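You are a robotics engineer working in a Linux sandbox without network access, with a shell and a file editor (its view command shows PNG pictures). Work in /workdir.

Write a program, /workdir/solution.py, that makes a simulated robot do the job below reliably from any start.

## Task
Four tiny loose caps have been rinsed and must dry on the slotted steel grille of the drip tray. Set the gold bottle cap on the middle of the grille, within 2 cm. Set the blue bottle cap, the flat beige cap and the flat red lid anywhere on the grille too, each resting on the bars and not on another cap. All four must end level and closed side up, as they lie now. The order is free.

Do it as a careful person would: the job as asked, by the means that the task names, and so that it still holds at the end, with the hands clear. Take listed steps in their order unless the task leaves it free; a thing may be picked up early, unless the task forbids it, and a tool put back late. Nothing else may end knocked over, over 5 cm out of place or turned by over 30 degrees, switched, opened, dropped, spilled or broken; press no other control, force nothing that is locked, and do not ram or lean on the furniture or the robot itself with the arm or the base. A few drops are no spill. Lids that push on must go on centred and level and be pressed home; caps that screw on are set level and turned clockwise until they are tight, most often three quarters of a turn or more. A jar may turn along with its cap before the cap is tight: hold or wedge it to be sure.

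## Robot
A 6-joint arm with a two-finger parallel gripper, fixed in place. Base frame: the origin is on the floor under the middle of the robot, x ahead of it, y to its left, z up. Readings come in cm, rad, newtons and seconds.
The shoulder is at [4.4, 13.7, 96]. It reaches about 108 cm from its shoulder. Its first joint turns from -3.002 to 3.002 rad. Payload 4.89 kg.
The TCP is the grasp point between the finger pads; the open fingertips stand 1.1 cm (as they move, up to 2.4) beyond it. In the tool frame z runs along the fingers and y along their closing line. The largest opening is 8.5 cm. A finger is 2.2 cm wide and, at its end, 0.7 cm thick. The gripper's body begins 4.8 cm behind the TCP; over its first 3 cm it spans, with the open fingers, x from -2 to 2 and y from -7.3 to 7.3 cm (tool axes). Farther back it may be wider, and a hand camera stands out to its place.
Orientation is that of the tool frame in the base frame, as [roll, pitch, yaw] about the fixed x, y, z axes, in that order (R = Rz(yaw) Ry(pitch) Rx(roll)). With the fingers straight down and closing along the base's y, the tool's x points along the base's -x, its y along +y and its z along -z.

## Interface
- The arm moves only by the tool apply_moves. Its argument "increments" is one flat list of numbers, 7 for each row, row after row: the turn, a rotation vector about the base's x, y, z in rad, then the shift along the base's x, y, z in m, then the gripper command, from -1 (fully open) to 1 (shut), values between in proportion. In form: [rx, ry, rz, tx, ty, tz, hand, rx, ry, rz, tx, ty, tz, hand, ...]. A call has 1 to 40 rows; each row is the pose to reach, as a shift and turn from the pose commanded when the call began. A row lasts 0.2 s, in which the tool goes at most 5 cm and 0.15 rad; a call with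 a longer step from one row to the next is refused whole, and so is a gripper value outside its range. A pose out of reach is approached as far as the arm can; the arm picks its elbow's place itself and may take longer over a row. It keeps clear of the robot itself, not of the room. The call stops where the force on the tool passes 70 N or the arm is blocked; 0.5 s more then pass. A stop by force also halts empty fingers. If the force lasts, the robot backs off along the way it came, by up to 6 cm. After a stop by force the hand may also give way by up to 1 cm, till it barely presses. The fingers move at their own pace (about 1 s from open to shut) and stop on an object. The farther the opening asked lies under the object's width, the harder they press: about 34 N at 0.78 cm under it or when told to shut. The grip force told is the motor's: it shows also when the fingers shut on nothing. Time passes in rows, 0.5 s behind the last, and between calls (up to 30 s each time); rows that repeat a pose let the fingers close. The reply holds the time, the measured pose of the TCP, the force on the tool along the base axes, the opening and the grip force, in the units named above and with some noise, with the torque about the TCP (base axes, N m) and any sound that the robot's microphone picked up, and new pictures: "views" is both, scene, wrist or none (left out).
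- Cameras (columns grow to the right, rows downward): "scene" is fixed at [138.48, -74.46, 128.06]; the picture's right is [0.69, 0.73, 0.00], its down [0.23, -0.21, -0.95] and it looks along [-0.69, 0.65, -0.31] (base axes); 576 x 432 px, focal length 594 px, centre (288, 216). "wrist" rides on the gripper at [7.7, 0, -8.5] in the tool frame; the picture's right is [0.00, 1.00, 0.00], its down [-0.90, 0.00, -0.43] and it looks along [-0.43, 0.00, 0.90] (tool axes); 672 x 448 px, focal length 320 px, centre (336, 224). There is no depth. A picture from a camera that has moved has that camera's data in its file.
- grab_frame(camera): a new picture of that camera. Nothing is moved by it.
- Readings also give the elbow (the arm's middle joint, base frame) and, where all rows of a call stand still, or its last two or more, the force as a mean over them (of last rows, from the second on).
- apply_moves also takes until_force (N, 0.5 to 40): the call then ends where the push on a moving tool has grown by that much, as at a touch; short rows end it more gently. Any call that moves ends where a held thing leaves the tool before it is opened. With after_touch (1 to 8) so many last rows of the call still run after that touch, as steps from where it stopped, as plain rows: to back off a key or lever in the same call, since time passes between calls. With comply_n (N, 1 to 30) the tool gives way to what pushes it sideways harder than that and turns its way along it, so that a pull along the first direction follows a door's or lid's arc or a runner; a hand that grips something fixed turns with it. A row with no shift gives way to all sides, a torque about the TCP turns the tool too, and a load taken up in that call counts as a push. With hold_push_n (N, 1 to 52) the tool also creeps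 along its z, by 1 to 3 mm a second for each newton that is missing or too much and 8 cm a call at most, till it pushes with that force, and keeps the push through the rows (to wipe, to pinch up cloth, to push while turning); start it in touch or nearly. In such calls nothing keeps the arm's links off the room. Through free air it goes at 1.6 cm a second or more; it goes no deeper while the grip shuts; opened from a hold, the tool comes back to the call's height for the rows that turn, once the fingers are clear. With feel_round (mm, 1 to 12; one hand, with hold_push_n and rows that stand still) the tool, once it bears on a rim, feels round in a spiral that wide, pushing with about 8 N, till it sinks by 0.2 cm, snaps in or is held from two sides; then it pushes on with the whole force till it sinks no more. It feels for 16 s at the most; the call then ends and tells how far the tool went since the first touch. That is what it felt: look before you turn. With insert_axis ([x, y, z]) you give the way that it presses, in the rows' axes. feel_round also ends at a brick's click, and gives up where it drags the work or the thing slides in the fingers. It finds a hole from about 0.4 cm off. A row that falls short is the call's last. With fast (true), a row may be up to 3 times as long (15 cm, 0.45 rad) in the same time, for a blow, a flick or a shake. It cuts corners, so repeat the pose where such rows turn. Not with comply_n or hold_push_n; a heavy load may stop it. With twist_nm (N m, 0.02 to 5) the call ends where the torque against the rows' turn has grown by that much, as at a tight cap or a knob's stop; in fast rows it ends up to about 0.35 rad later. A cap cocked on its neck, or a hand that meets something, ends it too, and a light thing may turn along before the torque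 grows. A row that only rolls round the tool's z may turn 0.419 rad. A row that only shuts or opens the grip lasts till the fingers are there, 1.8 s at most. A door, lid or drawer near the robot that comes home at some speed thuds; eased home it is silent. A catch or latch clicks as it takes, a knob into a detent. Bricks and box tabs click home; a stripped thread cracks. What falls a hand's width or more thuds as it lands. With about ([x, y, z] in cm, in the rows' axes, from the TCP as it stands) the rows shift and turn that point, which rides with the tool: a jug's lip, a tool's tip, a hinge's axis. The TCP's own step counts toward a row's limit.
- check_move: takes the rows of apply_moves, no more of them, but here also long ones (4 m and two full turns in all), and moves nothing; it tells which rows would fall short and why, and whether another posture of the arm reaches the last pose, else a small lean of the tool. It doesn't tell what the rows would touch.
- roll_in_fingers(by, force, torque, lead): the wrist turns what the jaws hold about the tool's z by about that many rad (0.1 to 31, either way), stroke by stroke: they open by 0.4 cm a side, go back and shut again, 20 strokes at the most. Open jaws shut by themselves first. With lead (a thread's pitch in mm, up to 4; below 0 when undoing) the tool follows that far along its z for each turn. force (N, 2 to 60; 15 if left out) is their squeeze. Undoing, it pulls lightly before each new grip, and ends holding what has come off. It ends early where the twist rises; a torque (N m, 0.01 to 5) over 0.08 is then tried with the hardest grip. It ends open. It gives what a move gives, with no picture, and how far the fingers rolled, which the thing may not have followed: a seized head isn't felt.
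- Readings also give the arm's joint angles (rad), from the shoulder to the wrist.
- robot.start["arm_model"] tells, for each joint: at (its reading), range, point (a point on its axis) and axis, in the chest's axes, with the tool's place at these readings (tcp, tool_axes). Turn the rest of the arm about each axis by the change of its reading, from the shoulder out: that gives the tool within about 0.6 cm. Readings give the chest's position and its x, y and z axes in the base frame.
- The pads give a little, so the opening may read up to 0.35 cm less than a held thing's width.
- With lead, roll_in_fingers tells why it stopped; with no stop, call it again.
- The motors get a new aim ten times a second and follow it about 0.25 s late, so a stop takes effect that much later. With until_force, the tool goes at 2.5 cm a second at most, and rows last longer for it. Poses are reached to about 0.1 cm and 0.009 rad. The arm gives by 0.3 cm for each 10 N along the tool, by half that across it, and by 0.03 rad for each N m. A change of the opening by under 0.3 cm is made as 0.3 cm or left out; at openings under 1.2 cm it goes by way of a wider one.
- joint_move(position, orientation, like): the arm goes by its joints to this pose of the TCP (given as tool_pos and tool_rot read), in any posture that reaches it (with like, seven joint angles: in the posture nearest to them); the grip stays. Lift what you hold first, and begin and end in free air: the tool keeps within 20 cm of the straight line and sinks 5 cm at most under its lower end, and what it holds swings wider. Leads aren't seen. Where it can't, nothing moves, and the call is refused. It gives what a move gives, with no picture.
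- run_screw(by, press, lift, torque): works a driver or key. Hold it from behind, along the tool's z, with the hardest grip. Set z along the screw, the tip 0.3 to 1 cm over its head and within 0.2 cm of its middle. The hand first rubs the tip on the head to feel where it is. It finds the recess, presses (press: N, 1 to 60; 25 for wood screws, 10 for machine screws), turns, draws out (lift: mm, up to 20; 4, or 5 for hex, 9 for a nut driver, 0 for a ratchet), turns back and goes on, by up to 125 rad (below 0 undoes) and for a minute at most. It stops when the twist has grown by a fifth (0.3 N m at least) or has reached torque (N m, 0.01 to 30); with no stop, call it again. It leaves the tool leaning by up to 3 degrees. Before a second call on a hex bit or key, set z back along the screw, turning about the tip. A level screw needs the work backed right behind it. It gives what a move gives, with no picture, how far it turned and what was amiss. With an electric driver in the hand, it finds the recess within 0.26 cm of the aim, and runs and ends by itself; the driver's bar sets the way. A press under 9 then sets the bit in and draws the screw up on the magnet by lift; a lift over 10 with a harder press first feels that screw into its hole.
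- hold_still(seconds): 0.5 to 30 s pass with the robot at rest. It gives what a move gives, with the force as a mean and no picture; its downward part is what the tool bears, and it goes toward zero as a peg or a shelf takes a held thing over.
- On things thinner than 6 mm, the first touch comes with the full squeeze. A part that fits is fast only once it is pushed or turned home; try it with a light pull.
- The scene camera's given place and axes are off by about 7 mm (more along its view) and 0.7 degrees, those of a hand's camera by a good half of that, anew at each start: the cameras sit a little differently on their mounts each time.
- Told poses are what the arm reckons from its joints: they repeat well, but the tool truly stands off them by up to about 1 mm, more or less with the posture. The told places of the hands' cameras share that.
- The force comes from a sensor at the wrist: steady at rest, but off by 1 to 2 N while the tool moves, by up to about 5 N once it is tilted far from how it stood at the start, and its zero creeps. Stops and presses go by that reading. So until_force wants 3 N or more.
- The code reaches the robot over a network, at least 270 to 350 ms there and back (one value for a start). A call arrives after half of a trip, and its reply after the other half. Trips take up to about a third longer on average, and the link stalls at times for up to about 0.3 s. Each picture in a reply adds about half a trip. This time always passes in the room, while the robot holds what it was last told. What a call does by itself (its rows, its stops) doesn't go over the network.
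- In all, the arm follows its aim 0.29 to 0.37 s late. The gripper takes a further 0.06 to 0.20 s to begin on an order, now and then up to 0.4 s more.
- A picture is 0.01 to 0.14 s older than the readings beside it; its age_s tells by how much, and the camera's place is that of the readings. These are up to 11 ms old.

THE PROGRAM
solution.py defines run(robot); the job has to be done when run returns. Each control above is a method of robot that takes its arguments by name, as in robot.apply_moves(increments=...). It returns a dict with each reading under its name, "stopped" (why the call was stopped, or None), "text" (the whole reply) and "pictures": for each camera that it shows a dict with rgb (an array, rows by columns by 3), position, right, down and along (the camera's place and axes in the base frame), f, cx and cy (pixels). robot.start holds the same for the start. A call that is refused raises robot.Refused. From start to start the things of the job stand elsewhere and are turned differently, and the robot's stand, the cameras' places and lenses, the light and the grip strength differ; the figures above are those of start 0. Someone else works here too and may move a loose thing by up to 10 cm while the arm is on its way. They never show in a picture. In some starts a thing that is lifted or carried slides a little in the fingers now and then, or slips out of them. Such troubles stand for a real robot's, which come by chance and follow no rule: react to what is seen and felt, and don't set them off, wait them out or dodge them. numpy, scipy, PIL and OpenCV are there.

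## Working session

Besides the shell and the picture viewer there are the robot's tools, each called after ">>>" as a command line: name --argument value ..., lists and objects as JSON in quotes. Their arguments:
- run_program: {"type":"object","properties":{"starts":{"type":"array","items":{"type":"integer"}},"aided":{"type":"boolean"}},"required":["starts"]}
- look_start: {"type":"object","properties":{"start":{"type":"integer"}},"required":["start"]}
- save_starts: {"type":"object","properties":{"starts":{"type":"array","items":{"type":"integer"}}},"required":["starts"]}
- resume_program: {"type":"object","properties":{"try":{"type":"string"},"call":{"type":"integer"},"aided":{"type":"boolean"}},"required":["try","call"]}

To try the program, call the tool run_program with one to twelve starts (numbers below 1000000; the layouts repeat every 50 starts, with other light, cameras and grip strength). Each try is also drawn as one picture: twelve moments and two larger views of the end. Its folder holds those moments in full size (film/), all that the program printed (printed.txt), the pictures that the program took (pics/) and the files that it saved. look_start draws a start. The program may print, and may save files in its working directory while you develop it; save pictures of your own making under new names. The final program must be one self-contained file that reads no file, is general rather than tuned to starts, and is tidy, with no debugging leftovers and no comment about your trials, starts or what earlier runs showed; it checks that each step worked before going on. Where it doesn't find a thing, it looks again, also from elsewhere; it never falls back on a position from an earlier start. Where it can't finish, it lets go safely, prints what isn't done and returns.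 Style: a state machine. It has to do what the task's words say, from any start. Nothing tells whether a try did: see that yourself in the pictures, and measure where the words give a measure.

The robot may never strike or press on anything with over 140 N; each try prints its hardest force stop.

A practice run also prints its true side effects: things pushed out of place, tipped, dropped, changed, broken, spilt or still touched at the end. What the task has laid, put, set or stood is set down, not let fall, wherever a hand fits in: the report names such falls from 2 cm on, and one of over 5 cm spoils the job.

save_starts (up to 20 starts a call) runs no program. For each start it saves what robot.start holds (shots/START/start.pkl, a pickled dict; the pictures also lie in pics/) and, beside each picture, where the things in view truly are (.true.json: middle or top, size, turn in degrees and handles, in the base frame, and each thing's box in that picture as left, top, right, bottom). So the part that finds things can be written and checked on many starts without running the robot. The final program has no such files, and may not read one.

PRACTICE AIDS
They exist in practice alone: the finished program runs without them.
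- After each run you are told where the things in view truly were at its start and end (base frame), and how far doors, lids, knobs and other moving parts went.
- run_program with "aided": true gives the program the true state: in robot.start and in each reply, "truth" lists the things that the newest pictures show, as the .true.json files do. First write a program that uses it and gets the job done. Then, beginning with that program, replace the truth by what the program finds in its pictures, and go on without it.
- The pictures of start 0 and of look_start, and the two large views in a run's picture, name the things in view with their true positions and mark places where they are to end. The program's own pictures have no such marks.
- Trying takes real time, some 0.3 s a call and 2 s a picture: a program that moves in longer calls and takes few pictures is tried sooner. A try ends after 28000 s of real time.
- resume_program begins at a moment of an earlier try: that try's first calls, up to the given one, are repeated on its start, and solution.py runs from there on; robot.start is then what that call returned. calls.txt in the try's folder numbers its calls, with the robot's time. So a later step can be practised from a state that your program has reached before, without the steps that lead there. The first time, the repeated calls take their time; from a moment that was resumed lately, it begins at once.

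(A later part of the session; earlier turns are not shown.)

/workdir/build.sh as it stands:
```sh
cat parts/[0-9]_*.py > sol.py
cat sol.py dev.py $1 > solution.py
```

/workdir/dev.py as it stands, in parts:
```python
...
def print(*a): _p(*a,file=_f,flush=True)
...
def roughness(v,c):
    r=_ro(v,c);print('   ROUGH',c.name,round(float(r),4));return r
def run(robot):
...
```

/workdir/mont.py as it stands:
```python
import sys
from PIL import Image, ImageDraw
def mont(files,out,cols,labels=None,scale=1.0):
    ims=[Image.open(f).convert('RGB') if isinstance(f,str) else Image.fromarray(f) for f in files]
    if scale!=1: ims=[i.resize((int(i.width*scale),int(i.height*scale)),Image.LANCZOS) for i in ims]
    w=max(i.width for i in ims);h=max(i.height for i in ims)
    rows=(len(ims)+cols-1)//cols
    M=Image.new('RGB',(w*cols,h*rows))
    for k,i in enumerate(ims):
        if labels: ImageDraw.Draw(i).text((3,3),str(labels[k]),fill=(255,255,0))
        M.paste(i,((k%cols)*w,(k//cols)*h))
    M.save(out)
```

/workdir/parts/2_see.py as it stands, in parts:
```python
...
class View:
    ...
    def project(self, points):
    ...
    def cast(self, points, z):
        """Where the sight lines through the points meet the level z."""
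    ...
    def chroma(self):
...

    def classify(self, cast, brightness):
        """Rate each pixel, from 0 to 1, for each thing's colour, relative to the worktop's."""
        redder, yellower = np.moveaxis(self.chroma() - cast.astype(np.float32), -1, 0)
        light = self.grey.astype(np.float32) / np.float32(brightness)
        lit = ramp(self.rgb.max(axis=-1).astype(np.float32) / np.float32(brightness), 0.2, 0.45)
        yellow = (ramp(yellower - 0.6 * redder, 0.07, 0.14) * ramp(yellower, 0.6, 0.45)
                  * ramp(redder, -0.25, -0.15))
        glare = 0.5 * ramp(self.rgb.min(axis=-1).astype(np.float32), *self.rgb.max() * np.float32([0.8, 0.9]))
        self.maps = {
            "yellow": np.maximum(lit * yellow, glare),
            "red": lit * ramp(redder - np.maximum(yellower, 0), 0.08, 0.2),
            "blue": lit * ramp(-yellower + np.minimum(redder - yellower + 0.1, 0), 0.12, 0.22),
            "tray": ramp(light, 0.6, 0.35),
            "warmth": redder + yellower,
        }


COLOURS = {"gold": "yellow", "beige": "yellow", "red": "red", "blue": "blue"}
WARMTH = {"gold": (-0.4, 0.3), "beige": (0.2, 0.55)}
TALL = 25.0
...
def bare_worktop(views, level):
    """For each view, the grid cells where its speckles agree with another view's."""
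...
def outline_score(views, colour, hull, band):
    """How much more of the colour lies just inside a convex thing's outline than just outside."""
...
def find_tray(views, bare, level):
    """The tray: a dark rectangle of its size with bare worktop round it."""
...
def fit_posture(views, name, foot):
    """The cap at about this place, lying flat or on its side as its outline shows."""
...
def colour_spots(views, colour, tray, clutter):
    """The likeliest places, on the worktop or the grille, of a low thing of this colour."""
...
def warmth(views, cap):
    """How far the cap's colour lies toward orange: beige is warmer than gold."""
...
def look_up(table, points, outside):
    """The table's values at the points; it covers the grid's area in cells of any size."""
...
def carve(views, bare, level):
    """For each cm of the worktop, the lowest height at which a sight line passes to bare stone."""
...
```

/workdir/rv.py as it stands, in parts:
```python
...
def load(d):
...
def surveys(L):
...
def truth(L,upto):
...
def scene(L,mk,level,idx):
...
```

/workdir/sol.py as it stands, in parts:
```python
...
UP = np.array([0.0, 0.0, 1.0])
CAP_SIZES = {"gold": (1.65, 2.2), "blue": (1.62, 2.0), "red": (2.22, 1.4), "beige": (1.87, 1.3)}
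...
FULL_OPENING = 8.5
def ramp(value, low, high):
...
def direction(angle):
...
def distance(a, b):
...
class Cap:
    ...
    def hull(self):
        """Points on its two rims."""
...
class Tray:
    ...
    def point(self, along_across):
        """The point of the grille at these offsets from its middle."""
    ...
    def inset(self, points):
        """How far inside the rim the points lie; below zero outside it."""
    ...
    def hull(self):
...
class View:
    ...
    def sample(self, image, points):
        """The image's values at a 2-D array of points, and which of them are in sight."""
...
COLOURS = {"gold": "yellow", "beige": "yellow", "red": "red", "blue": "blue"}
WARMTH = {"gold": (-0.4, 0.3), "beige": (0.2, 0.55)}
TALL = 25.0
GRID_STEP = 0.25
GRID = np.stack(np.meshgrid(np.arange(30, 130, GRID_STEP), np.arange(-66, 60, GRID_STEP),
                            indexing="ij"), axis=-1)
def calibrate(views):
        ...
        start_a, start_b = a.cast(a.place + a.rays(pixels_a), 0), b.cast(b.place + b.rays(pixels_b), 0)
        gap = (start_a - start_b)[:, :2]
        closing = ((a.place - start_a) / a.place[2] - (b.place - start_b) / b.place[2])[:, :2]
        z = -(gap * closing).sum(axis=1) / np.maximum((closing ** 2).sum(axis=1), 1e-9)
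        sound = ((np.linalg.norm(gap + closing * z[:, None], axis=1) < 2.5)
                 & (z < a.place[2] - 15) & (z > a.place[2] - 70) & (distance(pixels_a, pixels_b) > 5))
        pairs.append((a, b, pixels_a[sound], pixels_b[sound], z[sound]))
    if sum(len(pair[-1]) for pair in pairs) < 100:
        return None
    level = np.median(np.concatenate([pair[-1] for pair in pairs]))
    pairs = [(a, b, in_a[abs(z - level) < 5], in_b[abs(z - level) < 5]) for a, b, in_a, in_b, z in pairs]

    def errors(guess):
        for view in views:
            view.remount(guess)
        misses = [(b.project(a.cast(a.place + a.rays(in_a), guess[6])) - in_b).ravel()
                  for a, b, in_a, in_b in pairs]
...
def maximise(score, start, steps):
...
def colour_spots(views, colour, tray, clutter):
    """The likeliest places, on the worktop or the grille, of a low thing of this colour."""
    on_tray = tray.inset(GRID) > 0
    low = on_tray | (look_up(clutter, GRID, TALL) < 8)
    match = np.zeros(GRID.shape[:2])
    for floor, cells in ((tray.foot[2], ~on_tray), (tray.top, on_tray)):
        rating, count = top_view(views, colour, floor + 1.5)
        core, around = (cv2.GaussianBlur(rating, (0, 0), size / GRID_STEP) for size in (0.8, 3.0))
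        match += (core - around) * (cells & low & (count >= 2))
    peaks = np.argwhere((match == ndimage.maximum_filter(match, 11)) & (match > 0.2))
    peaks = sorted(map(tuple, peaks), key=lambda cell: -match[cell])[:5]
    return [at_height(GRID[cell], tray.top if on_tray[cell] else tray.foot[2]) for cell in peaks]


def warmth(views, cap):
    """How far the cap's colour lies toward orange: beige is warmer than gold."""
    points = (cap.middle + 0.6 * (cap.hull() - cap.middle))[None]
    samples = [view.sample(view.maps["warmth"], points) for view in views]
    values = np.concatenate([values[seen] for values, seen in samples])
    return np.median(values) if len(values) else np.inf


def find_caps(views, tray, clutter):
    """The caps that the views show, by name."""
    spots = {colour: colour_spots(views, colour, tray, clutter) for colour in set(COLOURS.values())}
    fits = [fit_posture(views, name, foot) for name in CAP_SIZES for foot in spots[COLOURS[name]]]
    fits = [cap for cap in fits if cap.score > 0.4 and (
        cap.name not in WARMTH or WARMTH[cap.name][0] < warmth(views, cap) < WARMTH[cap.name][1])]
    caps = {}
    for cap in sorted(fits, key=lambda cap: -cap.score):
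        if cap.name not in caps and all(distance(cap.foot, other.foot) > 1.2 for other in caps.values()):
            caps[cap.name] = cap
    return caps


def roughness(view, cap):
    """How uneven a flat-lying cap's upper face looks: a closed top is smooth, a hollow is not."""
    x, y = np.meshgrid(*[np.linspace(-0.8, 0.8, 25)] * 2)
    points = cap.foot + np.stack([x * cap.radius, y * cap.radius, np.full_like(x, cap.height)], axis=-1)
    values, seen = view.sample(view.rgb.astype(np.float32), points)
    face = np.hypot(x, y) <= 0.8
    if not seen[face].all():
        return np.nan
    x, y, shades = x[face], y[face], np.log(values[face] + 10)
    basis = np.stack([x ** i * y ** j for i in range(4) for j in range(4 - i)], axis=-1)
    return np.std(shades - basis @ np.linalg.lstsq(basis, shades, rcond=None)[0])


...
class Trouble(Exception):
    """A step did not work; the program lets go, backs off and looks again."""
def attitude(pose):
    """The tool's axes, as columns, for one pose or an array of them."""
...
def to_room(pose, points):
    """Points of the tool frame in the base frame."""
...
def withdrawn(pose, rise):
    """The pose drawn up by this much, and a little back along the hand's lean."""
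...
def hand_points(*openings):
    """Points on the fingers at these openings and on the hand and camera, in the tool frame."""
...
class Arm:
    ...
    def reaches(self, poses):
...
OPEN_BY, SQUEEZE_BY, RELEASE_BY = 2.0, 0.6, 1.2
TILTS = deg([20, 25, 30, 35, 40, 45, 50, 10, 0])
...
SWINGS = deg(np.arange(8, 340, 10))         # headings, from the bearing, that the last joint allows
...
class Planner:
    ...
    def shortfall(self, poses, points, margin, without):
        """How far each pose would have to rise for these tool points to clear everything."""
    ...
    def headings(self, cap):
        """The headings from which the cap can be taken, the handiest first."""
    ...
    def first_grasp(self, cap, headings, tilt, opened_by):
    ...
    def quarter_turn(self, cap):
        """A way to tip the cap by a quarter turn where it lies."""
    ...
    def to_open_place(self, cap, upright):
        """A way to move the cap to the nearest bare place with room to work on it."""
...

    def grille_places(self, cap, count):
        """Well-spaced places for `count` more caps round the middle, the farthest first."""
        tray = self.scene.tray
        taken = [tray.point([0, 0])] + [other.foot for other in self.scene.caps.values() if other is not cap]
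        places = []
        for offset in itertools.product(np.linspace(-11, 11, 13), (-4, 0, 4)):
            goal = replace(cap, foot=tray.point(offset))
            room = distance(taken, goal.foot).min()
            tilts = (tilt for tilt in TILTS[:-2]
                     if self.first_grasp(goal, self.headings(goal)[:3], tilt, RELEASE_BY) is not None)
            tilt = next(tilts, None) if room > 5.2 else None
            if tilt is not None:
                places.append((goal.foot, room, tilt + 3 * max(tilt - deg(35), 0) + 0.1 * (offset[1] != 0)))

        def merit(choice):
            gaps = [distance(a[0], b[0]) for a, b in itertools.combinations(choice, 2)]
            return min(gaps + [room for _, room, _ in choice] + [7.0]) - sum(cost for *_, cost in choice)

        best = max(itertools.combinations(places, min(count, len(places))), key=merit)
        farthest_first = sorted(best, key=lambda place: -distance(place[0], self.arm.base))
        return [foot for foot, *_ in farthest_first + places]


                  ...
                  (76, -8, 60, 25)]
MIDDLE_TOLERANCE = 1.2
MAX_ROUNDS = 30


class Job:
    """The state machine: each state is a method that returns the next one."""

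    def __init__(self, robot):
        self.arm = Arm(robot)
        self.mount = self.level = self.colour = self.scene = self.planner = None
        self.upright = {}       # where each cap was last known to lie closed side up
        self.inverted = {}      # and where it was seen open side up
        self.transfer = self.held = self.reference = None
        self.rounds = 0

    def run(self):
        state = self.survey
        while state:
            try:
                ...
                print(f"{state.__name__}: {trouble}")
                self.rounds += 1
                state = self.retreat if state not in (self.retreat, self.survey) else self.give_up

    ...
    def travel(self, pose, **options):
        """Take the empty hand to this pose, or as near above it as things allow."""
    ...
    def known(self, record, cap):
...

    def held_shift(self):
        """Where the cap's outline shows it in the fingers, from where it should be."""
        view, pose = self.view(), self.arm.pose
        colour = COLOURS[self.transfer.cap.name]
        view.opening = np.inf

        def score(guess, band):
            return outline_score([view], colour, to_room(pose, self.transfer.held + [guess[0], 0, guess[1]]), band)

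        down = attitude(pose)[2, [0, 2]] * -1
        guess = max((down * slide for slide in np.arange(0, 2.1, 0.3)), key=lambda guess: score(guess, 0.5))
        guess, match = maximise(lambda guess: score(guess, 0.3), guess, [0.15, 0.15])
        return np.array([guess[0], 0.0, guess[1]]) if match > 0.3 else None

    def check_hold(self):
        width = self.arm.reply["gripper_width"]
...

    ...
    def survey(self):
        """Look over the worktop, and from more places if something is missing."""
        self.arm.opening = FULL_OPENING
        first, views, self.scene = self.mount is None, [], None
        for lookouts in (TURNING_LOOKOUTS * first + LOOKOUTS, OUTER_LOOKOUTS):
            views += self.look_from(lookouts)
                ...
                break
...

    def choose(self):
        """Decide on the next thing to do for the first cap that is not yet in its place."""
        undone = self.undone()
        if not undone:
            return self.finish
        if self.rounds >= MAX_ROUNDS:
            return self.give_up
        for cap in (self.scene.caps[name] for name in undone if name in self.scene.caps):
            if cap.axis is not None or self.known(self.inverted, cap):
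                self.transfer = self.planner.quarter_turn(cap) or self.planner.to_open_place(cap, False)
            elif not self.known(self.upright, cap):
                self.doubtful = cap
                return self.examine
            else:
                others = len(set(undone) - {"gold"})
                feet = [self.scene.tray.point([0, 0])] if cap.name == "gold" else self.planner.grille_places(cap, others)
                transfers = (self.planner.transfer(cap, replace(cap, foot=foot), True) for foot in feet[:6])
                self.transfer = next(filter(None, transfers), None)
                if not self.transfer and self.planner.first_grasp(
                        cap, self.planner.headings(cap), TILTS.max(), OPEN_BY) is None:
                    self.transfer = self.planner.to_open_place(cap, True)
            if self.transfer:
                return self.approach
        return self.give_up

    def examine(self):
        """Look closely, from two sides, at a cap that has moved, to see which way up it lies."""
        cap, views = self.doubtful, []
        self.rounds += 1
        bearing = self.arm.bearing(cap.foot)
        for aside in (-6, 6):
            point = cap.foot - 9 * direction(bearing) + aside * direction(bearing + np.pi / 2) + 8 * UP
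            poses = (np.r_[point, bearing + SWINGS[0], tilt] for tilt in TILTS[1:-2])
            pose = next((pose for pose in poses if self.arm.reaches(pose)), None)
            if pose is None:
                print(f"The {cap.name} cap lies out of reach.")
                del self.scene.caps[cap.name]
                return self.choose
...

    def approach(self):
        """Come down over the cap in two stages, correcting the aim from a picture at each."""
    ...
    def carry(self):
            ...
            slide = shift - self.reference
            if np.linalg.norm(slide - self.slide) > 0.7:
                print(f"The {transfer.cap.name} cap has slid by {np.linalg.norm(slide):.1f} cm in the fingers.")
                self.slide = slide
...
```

View /workdir/v/a.png

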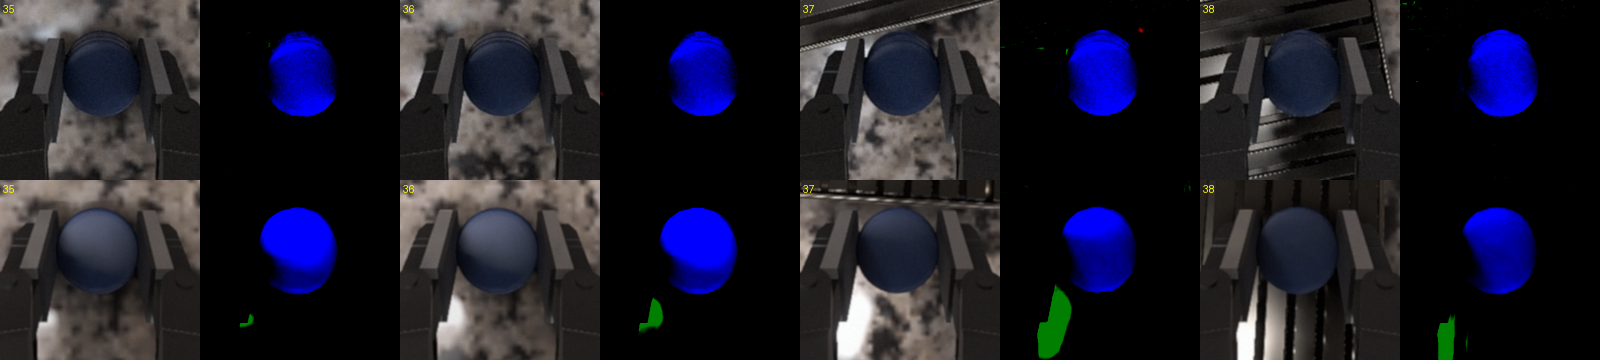

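```bash
cd /workdir; python - <<'E'
def sub(f,a,b):
    s=open(f).read();assert s.count(a)==1,(f,a,s.count(a));open(f,'w').write(s.replace(a,b))
s=open('parts/2_see.py').read()
i=s.index('    def classify');j=s.index('COLOURS = ')
s=s[:i]+'''    def classify(self, cast, brightness):
        """Rate each pixel, from 0 to 1, for each thing's colour, relative to the worktop's."""
        redder, yellower = np.moveaxis(self.chroma() - cast.astype(np.float32), -1, 0)
        value = self.rgb.max(axis=-1).astype(np.float32)
        self.maps = {
            "yellow": ramp(yellower - 0.6 * redder, 0.07, 0.14) * ramp(yellower, 0.6, 0.45)
            * ramp(redder, -0.25, -0.15) * ramp(value / float(brightness), 0.15, 0.3),
            "red": ramp(redder - np.maximum(yellower, 0), 0.08, 0.2),
            "blue": ramp(-yellower + np.minimum(redder - yellower + 0.1, 0), 0.12, 0.22),
        }
        for rating in self.maps.values():       # blur tints the dark pixels beside a bright colour
            rating *= ramp(value / (cv2.dilate(value * rating, np.ones((5, 5))) + 1), 0.25, 0.5)
        glare = ramp(self.rgb.min(axis=-1).astype(np.float32) / value.max(), 0.8, 0.9)
        self.maps["yellow"] = np.maximum(self.maps["yellow"], 0.5 * glare)
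        self.maps["tray"] = ramp(self.grey.astype(np.float32) / float(brightness), 0.6, 0.35)
        self.maps["warmth"] = redder + yellower


'''+s[j:]
open('parts/2_see.py','w').write(s)
E
sh build.sh
cat > t4.py <<'E'
from rv import *
from mont import mont
import sys
d=sys.argv[1];k=int(sys.argv[2]);pts=eval(sys.argv[3])
L,mk,level=load(d);idx=surveys(L)[k]
V,bare,S=scene(L,mk,level,idx);print([(n,c.foot.round(1),round(float(c.score),2),round(float(warmth(V,c)),2)) for n,c in S.caps.items()])
cl=carve(V,bare,level)
for f in colour_spots(V,'yellow',S.tray,cl):
    c=fit_posture(V,'gold',f);print(f.round(1),c.axis,round(c.score,2),warmth(V,c),look_up(cl,f,0))
ims=[]
for p in pts:
    a=[];b=[]
    print(p,look_up(cl,np.array(p),0))
    for v in V[:8]:
        uv=np.clip(v.project(np.r_[p,level+1]),0,[671,447]).astype(int)
        for l,im in ((a,v.rgb),(b,np.uint8(255*np.dstack([v.maps['red'],v.maps['yellow'],v.maps['blue']])))):
            l.append(cv2.copyMakeBorder(im,45,45,45,45,0)[uv[1]:uv[1]+90,uv[0]:uv[0]+90].copy())
    ims+=a+b
mont(ims,'v/a.png',8,scale=1.8)
E
python t4.py runs/010_start2 1 "[(98.8,-9.6),(107.7,10.5)]"
```

```text
[('beige', array([ 66. , -27. ,  92.9]), 0.88, 0.38), ('blue', array([ 65.9, -14.1,  92.9]), 0.87, -0.63), ('red', array([66.1, -1. , 92.9]), 0.87, 0.51), ('gold', array([107.7,  10.5,  92.9]), 0.46, 0.22)]
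[ 66.  -27.   92.9] None 0.69 0.3806636 5.0
[98.5 -9.5 92.9] None 0.75 0.41738802 5.0
[102.2  23.8  92.9] 1.627793229390421 0.55 0.40362513 0.0
[106.8   8.8  92.9] None 0.46 0.22116753 0.0
[106.8  12.   92.9] None 0.46 0.22139224 7.0
(98.8, -9.6) 5.0
(107.7, 10.5) 15.0
```

View /workdir/v/a.png

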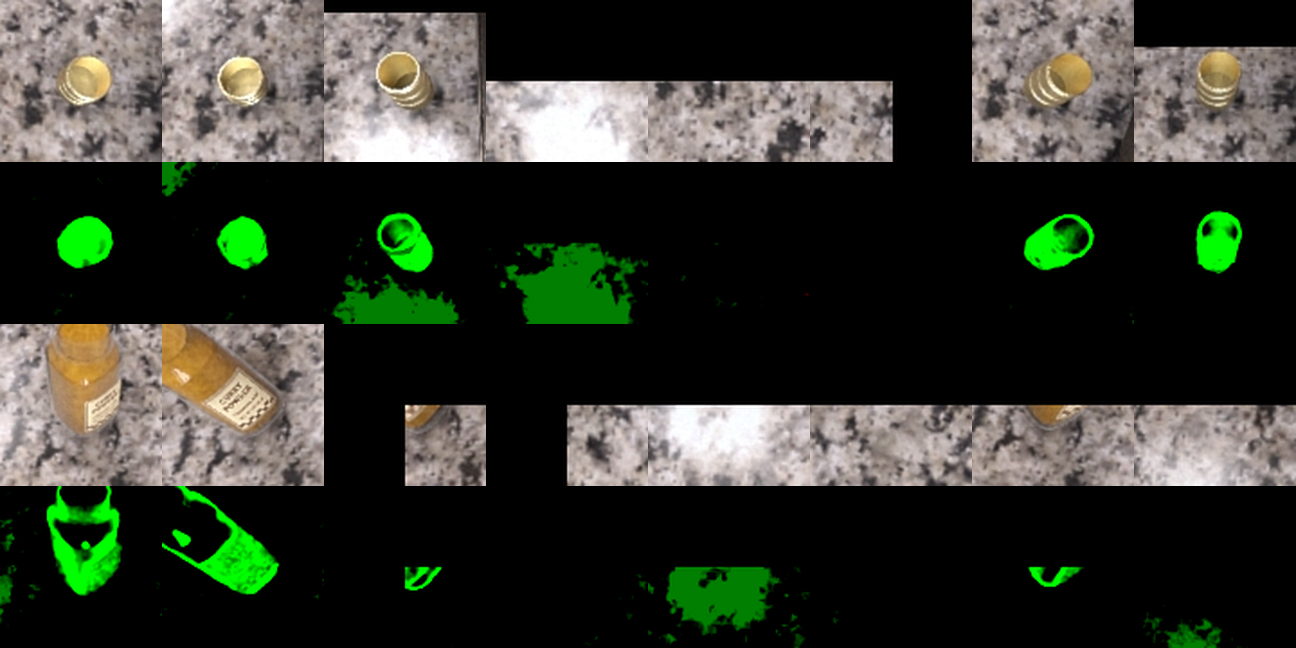

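```bash
cd /workdir; cat > ed.py <<'E'
def sub(f,a,b):
    f='parts/'+{1:'1_head',2:'2_see',3:'3_move',4:'4_task'}[f]+'.py'
    s=open(f).read();assert s.count(a)==1,(f,a,s.count(a));open(f,'w').write(s.replace(a,b))
def block(f,a,b,new):
    f='parts/'+{1:'1_head',2:'2_see',3:'3_move',4:'4_task'}[f]+'.py'
    s=open(f).read();i=s.index(a);j=s.index(b,i+1);open(f,'w').write(s[:i]+new+s[j:])
E
python - <<'E'
from ed import *
sub(2,"""ramp(yellower - 0.6 * redder, 0.07, 0.14) * ramp(yellower, 0.6, 0.45)
            * ramp(redder, -0.25, -0.15) * ramp""","""ramp(yellower - 0.6 * redder, 0.07, 0.14) * ramp(redder, -0.25, -0.15)
            * ramp""")
E
sh build.sh
cat > t6.py <<'E'
from rv import *
from multiprocessing import Pool
def one(a):
    d,k=a
    L,mk,level=load(d);idx=surveys(L)[k];T=truth(L,idx[-1])
    V=[mk(L[i][1]) for i in idx];bare=bare_worktop(V,level);tray=find_tray(V,bare,level);cl=carve(V,bare,level)
    rec=[]
    for name in CAP_SIZES:
        for f in colour_spots(V,COLOURS[name],tray,cl):
            c=fit_posture(V,name,f)
            who=[n for n in data.NAMES if distance(c.foot,T[data.NAMES[n]]['centre'])<1.5]
            rec.append((d,k,name,who[0] if who else None,c.foot.round(1),c.axis,c.score,outline_score(V,COLOURS[name],c.hull(),1.5),look_up(cl,c.foot,0)*(c.foot[2]<95),warmth(V,c)))
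    return rec
if __name__=='__main__':
    A=[(d,k) for d in sorted(glob.glob('runs/009*')+glob.glob('runs/010*')) for k in (0,1,4)]
    rec=sum(Pool(2).map(one,A),[])
    for n in data.NAMES:
        for who in list(data.NAMES)+[None]:
            q=[x for x in rec if x[2]==n and x[3]==who]
            if q: print(n,'on',who,len(q),*[np.percentile([x[j] for x in q],[0,50,100]).round(2) for j in (6,7,8,9)],'side',sum(x[5] is not None for x in q))
    for x in sorted([x for x in rec if x[3] is None],key=lambda x:-x[6])[:8]: print(x[:3],x[4],x[5] is None,np.round(x[6:],2))
E
python t6.py
```

```text
gold on gold 30 [0.56 0.7  0.8 ] [0.66 0.85 0.97] [0. 0. 4.] [-0.    0.15  0.42] side 0
gold on beige 30 [0.52 0.67 0.69] [0.85 0.92 0.93] [0. 0. 6.] [0.29 0.38 0.41] side 0
gold on None 87 [0.13 0.39 0.6 ] [0.21 0.61 0.84] [ 4. 25. 25.] [0.08 0.49 1.17] side 50
blue on blue 30 [0.77 0.86 0.88] [0.95 0.99 1.  ] [0. 0. 2.] [-0.77 -0.65 -0.58] side 0
blue on None 12 [0.27 0.36 0.54] [0.53 0.69 0.85] [ 7. 25. 25.] [-0.72 -0.31 -0.29] side 10
red on red 30 [0.72 0.84 0.88] [0.83 0.97 1.  ] [0. 2. 4.] [0.4  0.5  0.66] side 0
red on None 15 [0.09 0.4  0.57] [0.13 0.63 0.84] [ 0. 25. 25.] [-0.36 -0.29  0.61] side 13
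beige on gold 30 [0.44 0.54 0.65] [0.64 0.8  0.88] [0. 0. 4.] [0.01 0.16 0.34] side 0
beige on beige 30 [0.7  0.86 0.89] [0.93 0.99 1.  ] [0. 0. 6.] [0.29 0.38 0.41] side 0
beige on None 87 [0.12 0.44 0.57] [0.17 0.62 0.81] [ 0. 25. 25.] [0.08 0.56 1.23] side 57
('runs/010_start20', 1, 'gold') [118.9  28.   92.9] True [ 0.6   0.83 25.    0.8 ]
('runs/010_start20', 0, 'gold') [118.9  28.   92.9] True [ 0.58  0.84 25.    0.8 ]
('runs/010_start20', 4, 'gold') [118.9  28.   92.9] True [ 0.58  0.83 25.    0.81]
('runs/010_start10', 4, 'gold') [114.   28.2  92.8] True [ 0.57  0.81 25.    0.69]
('runs/010_start20', 4, 'beige') [118.2  27.4  92.9] False [ 0.57  0.81 25.    0.78]
('runs/010_start10', 0, 'gold') [114.   28.1  92.8] True [ 0.57  0.77 25.    0.68]
('runs/010_start20', 0, 'red') [106.9  45.5  92.9] False [ 0.57  0.84 25.   -0.33]
('runs/010_start10', 1, 'gold') [113.9  28.2  92.8] True [ 0.57  0.81 25.    0.7 ]
```

```bash
cd /workdir; python - <<'E'
from ed import *
block(2,'def warmth(','def roughness','''def find_caps(views, tray, clutter):
    """The caps that the views show, by name. Gold and beige are told apart by their shapes."""
    spots = {colour: colour_spots(views, colour, tray, clutter) for colour in set(COLOURS.values())}
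    fits = [fit_posture(views, name, foot) for name in CAP_SIZES for foot in spots[COLOURS[name]]]
    caps = {}
    for cap in sorted(fits, key=lambda cap: -cap.score):
        low = tray.inset(cap.foot) > 0 or look_up(clutter, cap.foot, TALL) < cap.height + 6.5
        alone = all(distance(cap.foot, other.foot) > 1.2 for other in caps.values())
        if cap.name not in caps and cap.score > 0.42 and low and alone:
            caps[cap.name] = cap
    return caps


''')
sub(2,'''        self.maps["warmth"] = redder + yellower\n''','')
sub(2,'''WARMTH = {"gold": (-0.4, 0.3), "beige": (0.2, 0.55)}\n''','')
sub(2,'low = on_tray | (look_up(clutter, GRID, TALL) < 8)','low = on_tray | (look_up(clutter, GRID, TALL) < 11)')
sub(2,'key=lambda cell: -match[cell])[:5]','key=lambda cell: -match[cell])[:6]')
sub(2,'view.sample(view.rgb.astype(np.float32), points)\n    face','view.sample(cv2.GaussianBlur(view.rgb.astype(np.float32), (0, 0), 1.2), points)\n    face')
sub(3,'''    def grille_places(''','''    def viewpoints(self, cap):
        """Two clear poses, if there are any, that show the cap's upper face at a slant."""
        bearing, points, found = self.arm.bearing(cap.foot), hand_points(FULL_OPENING), {}
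        for rise, (back, aside), tilt in itertools.product((8, 12, 16), ((9, -6), (9, 6), (13, 0)), TILTS[1:-2]):
            place = cap.foot - back * direction(bearing) + aside * direction(bearing + np.pi / 2) + rise * UP
            pose = np.r_[place, bearing + SWINGS[0], tilt]
            if aside not in found and self.arm.reaches([pose, withdrawn(pose, 6)]) \\
                    and self.shortfall([pose], points, 1.0, None)[0] < -1.5:
                found[aside] = pose
        return list(found.values())[:2]

    def grille_places(''')
block(4,'MAX_ROUNDS = 30','class Job','''MAX_SURVEYS = 40
MAX_SETBACKS = 6                # in a row, with one cap


''')
block(4,'        self.transfer = self.held','    # ---','''        self.setbacks = dict.fromkeys(CAP_SIZES, 0)
        self.surveys = 0
        self.cap = self.transfer = self.viewpoints = None
        self.reference = self.slide = self.place = None

    def run(self):
        state = self.survey
        while state:
            try:
                state = state()
            except (Trouble, self.arm.robot.Refused) as trouble:
                print(f"Trouble in {state.__name__}: {trouble}.")
                if self.cap:
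                    self.setbacks[self.cap.name] += 1
                state = self.give_up if state == self.retreat or self.surveys > MAX_SURVEYS else self.retreat

''')
block(4,'    def held_shift','    def check_hold','''    def held_shift(self):
        """Where the cap's outline shows it in the fingers, from where it should be, in the tool frame."""
        view, pose = self.view(), self.arm.pose
        view.opening = np.inf           # the fingers stand beside the cap and hide none of it

        def score(guess, band):
            hull = to_room(pose, self.transfer.held + [guess[0], 0, guess[1]])
            return outline_score([view], COLOURS[self.cap.name], hull, band)

        down = -attitude(pose)[2, [0, 2]]
        guess = max((down * slide for slide in np.arange(0, 2.1, 0.3)), key=lambda guess: score(guess, 0.5))
        guess, match = maximise(lambda guess: score(guess, 0.3), guess, [0.15, 0.15])
        return np.array([guess[0], 0.0, guess[1]]) if match > 0.3 else None

''')
sub(4,"""        self.arm.opening = FULL_OPENING
        first,""","""        self.arm.opening = FULL_OPENING
        self.surveys += 1
        first,""")
block(4,'    def choose','    def approach','''    def choose(self):
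        """Decide on the next thing to do, for the first cap that is not yet in its place."""
        undone = self.undone()
        if not undone:
            return self.finish
        for name in sorted(undone, key=lambda name: self.setbacks[name] // 3):
            cap = self.cap = self.scene.caps.get(name)
            if cap is None or self.setbacks[name] >= MAX_SETBACKS or self.surveys > MAX_SURVEYS:
                continue
            if cap.axis is not None or self.known(self.inverted, cap):
                self.transfer = self.planner.quarter_turn(cap) or self.planner.to_open_place(cap, False)
            elif self.known(self.upright, cap):
                self.transfer = self.planner.to_grille(cap, len(set(undone) - {"gold"}))
            else:
                self.transfer, self.viewpoints = None, self.planner.viewpoints(cap)
                if self.viewpoints:
                    return self.examine
            if self.transfer:
                return self.approach
        return self.give_up

    def examine(self):
        """Look closely at a cap that has moved, to see which way up it lies."""
        name, views = self.cap.name, []
        for pose in self.viewpoints:
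            self.travel(pose, rest=3, views="wrist")
            views.append(self.view())
        cap = fit_posture(views, name, self.cap.foot)
        marks = [mark for mark in (roughness(view, cap) for view in views) if mark is not None]
        if cap.score < 0.4 or not marks:
            raise Trouble(f"the {name} cap is no longer where it was")
        self.scene.caps[name] = cap
        if cap.axis is None:
            (self.inverted if np.mean(marks) > HOLLOW else self.upright)[name] = cap.foot
        return self.choose

''')
sub(2,'return np.nan','return None')
sub(4,'MIDDLE_TOLERANCE = 1.2\n','MIDDLE_TOLERANCE = 1.2\nHOLLOW = 0.018                   # roughness from which a cap is taken to lie open side up\n')
sub(4,"""            if np.linalg.norm(slide - self.slide) > 0.7:
                print(f"The {transfer.cap.name} cap has slid by {np.linalg.norm(slide):.1f} cm in the fingers.")""","""            if (attitude(arm.pose) @ (slide - self.slide))[2] < -0.6:
                print(f"The {transfer.cap.name} cap has slid by {np.linalg.norm(slide):.1f} cm in the fingers.")""")
sub(4,"""        self.rounds += 1
        return self.retreat""","""        self.setbacks[cap.name] = 0
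        return self.retreat""")
s=open('parts/3_move.py').read().rstrip('\n')
s+='''

    def to_grille(self, cap, count):
        """A way to put the cap on the grille, or first to where it can be taken more steeply."""
        feet = [self.scene.tray.point([0, 0])] if cap.name == "gold" else self.grille_places(cap, count)
        for foot in feet[:6]:
            transfer = self.transfer(cap, replace(cap, foot=foot), True)
            if transfer:
                return transfer
        if self.first_grasp(cap, self.headings(cap), TILTS.max(), OPEN_BY) is None:
            return self.to_open_place(cap, True)
        return None


'''
open('parts/3_move.py','w').write(s)
s=open('dev.py').read().replace("round(float(r),4))","r and round(float(r),4))");open('dev.py','w').write(s)
E
cat > flip_test.py <<'E'
def _main(j):
    c0=Job.choose;st={'n':0}
    def choose(self):
        if st['n']==0: self.inverted=dict(self.upright);self.upright={}
        st['n']+=1
        return c0(self)
    choose.__name__='choose';Job.choose=choose
    global MAX_SURVEYS;MAX_SURVEYS=34
    j.run()
E
sh build.sh flip_test.py; python -m pyflakes sol.py 2>&1 | head; python -c "import sol"
```

```text
python3.13: No module named pyflakes
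```

>>> run_program --starts '[19,20,7]' --aided true

```text
start 19: the program ran to its end; ended at 1357 s after 430 calls; force stops 0; side effects: none; picture: runs/011_start19/film.png
truly, at the start (base frame, cm): olive oil bottle cap middle [66.0, 12.0, 94.1], turned -90.0 degrees; drip tray middle [84.8, -2.6, 94.8], turned 102.0 degrees; seasoned salt jar cap middle [66.0, -27.0, 93.6], turned -90.0 degrees; white wine vinegar bottle cap middle [66.0, -14.0, 94.0], turned -90.0 degrees; curry powder jar lid middle [66.0, -1.0, 93.7], turned -90.0 degrees
truly, at the end (base frame, cm): olive oil bottle cap middle [84.9, -2.8, 97.8], turned -83.0 degrees; drip tray middle [84.8, -2.6, 94.8], turned 102.0 degrees; seasoned salt jar cap middle [83.4, 4.4, 97.3], turned -48.0 degrees; white wine vinegar bottle cap middle [91.3, -12.5, 97.7], turned -57.0 degrees; curry powder jar lid middle [83.5, -14.4, 97.4], turned -105.0 degrees

start 20: the program ran to its end; ended at 1335 s after 430 calls; force stops 0; side effects: none; picture: runs/011_start20/film.png
truly, at the start (base frame, cm): olive oil bottle cap middle [71.0, 17.0, 94.1], turned -90.0 degrees; drip tray middle [107.5, -11.9, 94.8], turned -4.0 degrees; seasoned salt jar cap middle [71.0, -22.0, 93.6], turned -90.0 degrees; white wine vinegar bottle cap middle [71.0, -9.0, 94.0], turned -90.0 degrees; curry powder jar lid middle [71.0, 4.0, 93.7], turned -90.0 degrees
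truly, at the end (base frame, cm): olive oil bottle cap middle [107.9, -12.2, 97.8], turned -96.0 degrees; drip tray middle [107.5, -11.9, 94.8], turned -4.0 degrees; seasoned salt jar cap middle [96.8, -11.6, 97.3], turned -61.0 degrees; white wine vinegar bottle cap middle [102.2, -15.9, 97.7], turned -117.0 degrees; curry powder jar lid middle [102.7, -7.8, 97.4], turned -87.0 degrees

start 7: the program ran to its end; ended at 1321 s after 430 calls; force stops 0; side effects: none; picture: runs/011_start7/film.png
truly, at the start (base frame, cm): olive oil bottle cap middle [61.0, 12.0, 94.1], turned -90.0 degrees; drip tray middle [87.7, -14.3, 94.8], turned 172.0 degrees; seasoned salt jar cap middle [61.0, -27.0, 93.6], turned -90.0 degrees; white wine vinegar bottle cap middle [61.0, -14.0, 94.0], turned -90.0 degrees; curry powder jar lid middle [61.0, -1.0, 93.7], turned -90.0 degrees
truly, at the end (base frame, cm): olive oil bottle cap middle [87.9, -14.5, 97.8], turned -131.0 degrees; drip tray middle [87.7, -14.3, 94.8], turned 172.0 degrees; seasoned salt jar cap middle [80.7, -13.6, 97.3], turned -70.0 degrees; white wine vinegar bottle cap middle [99.4, -12.0, 97.7], turned -73.0 degrees; curry powder jar lid middle [96.6, -19.7, 97.4], turned -125.0 degrees; curry powder jar middle [80.4, 20.7, 98.5], turned -162.0 degrees
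truly, parts that move: grinder head turns from 0 (shut) to 360 (open) degrees: -0 at the start, -0 to -0 on the way, -0 at the end
```

```bash
cd /workdir; python sm.py 011 | awk '/ROUGH/{printf "%s %s; ", $2,$3; next}{print "\n" $0}' | grep -v '^$' | cut -c1-600
```

```text
011_start19 t=1357 plans=20 tilts=[-35., -35., -35., -35., 20., -35., -35., -35., -35., 20., -35., -35., -35., -35., 20., -35., -35., -35., -35., 20.] traymove=0.0 gold[-0.2, -0.1]/0 blue[-11.0, -4.3]/0 red[-11.3, 3.7]/0 beige[7.1, -0.1]/0
gold 0.0611; gold 0.0597; gold 0.0054; gold 0.0066; blue 0.1158; blue 0.1153; blue 0.0082; blue 0.0089; red 0.0588; red 0.0655; red 0.0094; red 0.0105; beige 0.035; beige 0.039; beige 0.0045; beige 0.0045; 
011_start20 t=1335 plans=20 tilts=[-35., -35., -35., -35., 40., -35., -35., -35., -35., 30., -35., -35., -35., -35., 25., -35., -35., -35., -35., 20.] traymove=0.0 gold[0.4, -0.3]/0 blue[-5.0, -4.4]/0 red[-5.1, 3.8]/0 beige[-10.7, -0.4]/0
gold 0.0604; gold 0.0609; gold 0.0051; gold 0.0054; blue 0.1452; blue 0.114; blue 0.0041; blue 0.0049; red 0.0742; red 0.0711; red 0.0039; red 0.0046; beige 0.053; beige 0.0415; beige 0.0024; beige 0.0024; 
011_start7 t=1321 plans=20 tilts=[-35., -35., -35., -35., 20., -35., -35., -35., -35., 20., -35., -35., -35., -35., 20., -35., -35., -35., -35., 20.] traymove=0.0 gold[-0.2, 0.2]/0 blue[-11.3, -3.9]/0 red[-9.6, 4.1]/0 beige[7.0, 0.3]/0
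gold 0.0668; gold 0.0602; gold 0.0049; gold 0.0049; blue 0.1416; blue 0.126; blue 0.0062; blue 0.0058; red 0.0769; red 0.0762; red 0.0054; red 0.0062; beige 0.0475; beige 0.042; beige 0.0023; beige 0.003; 
```

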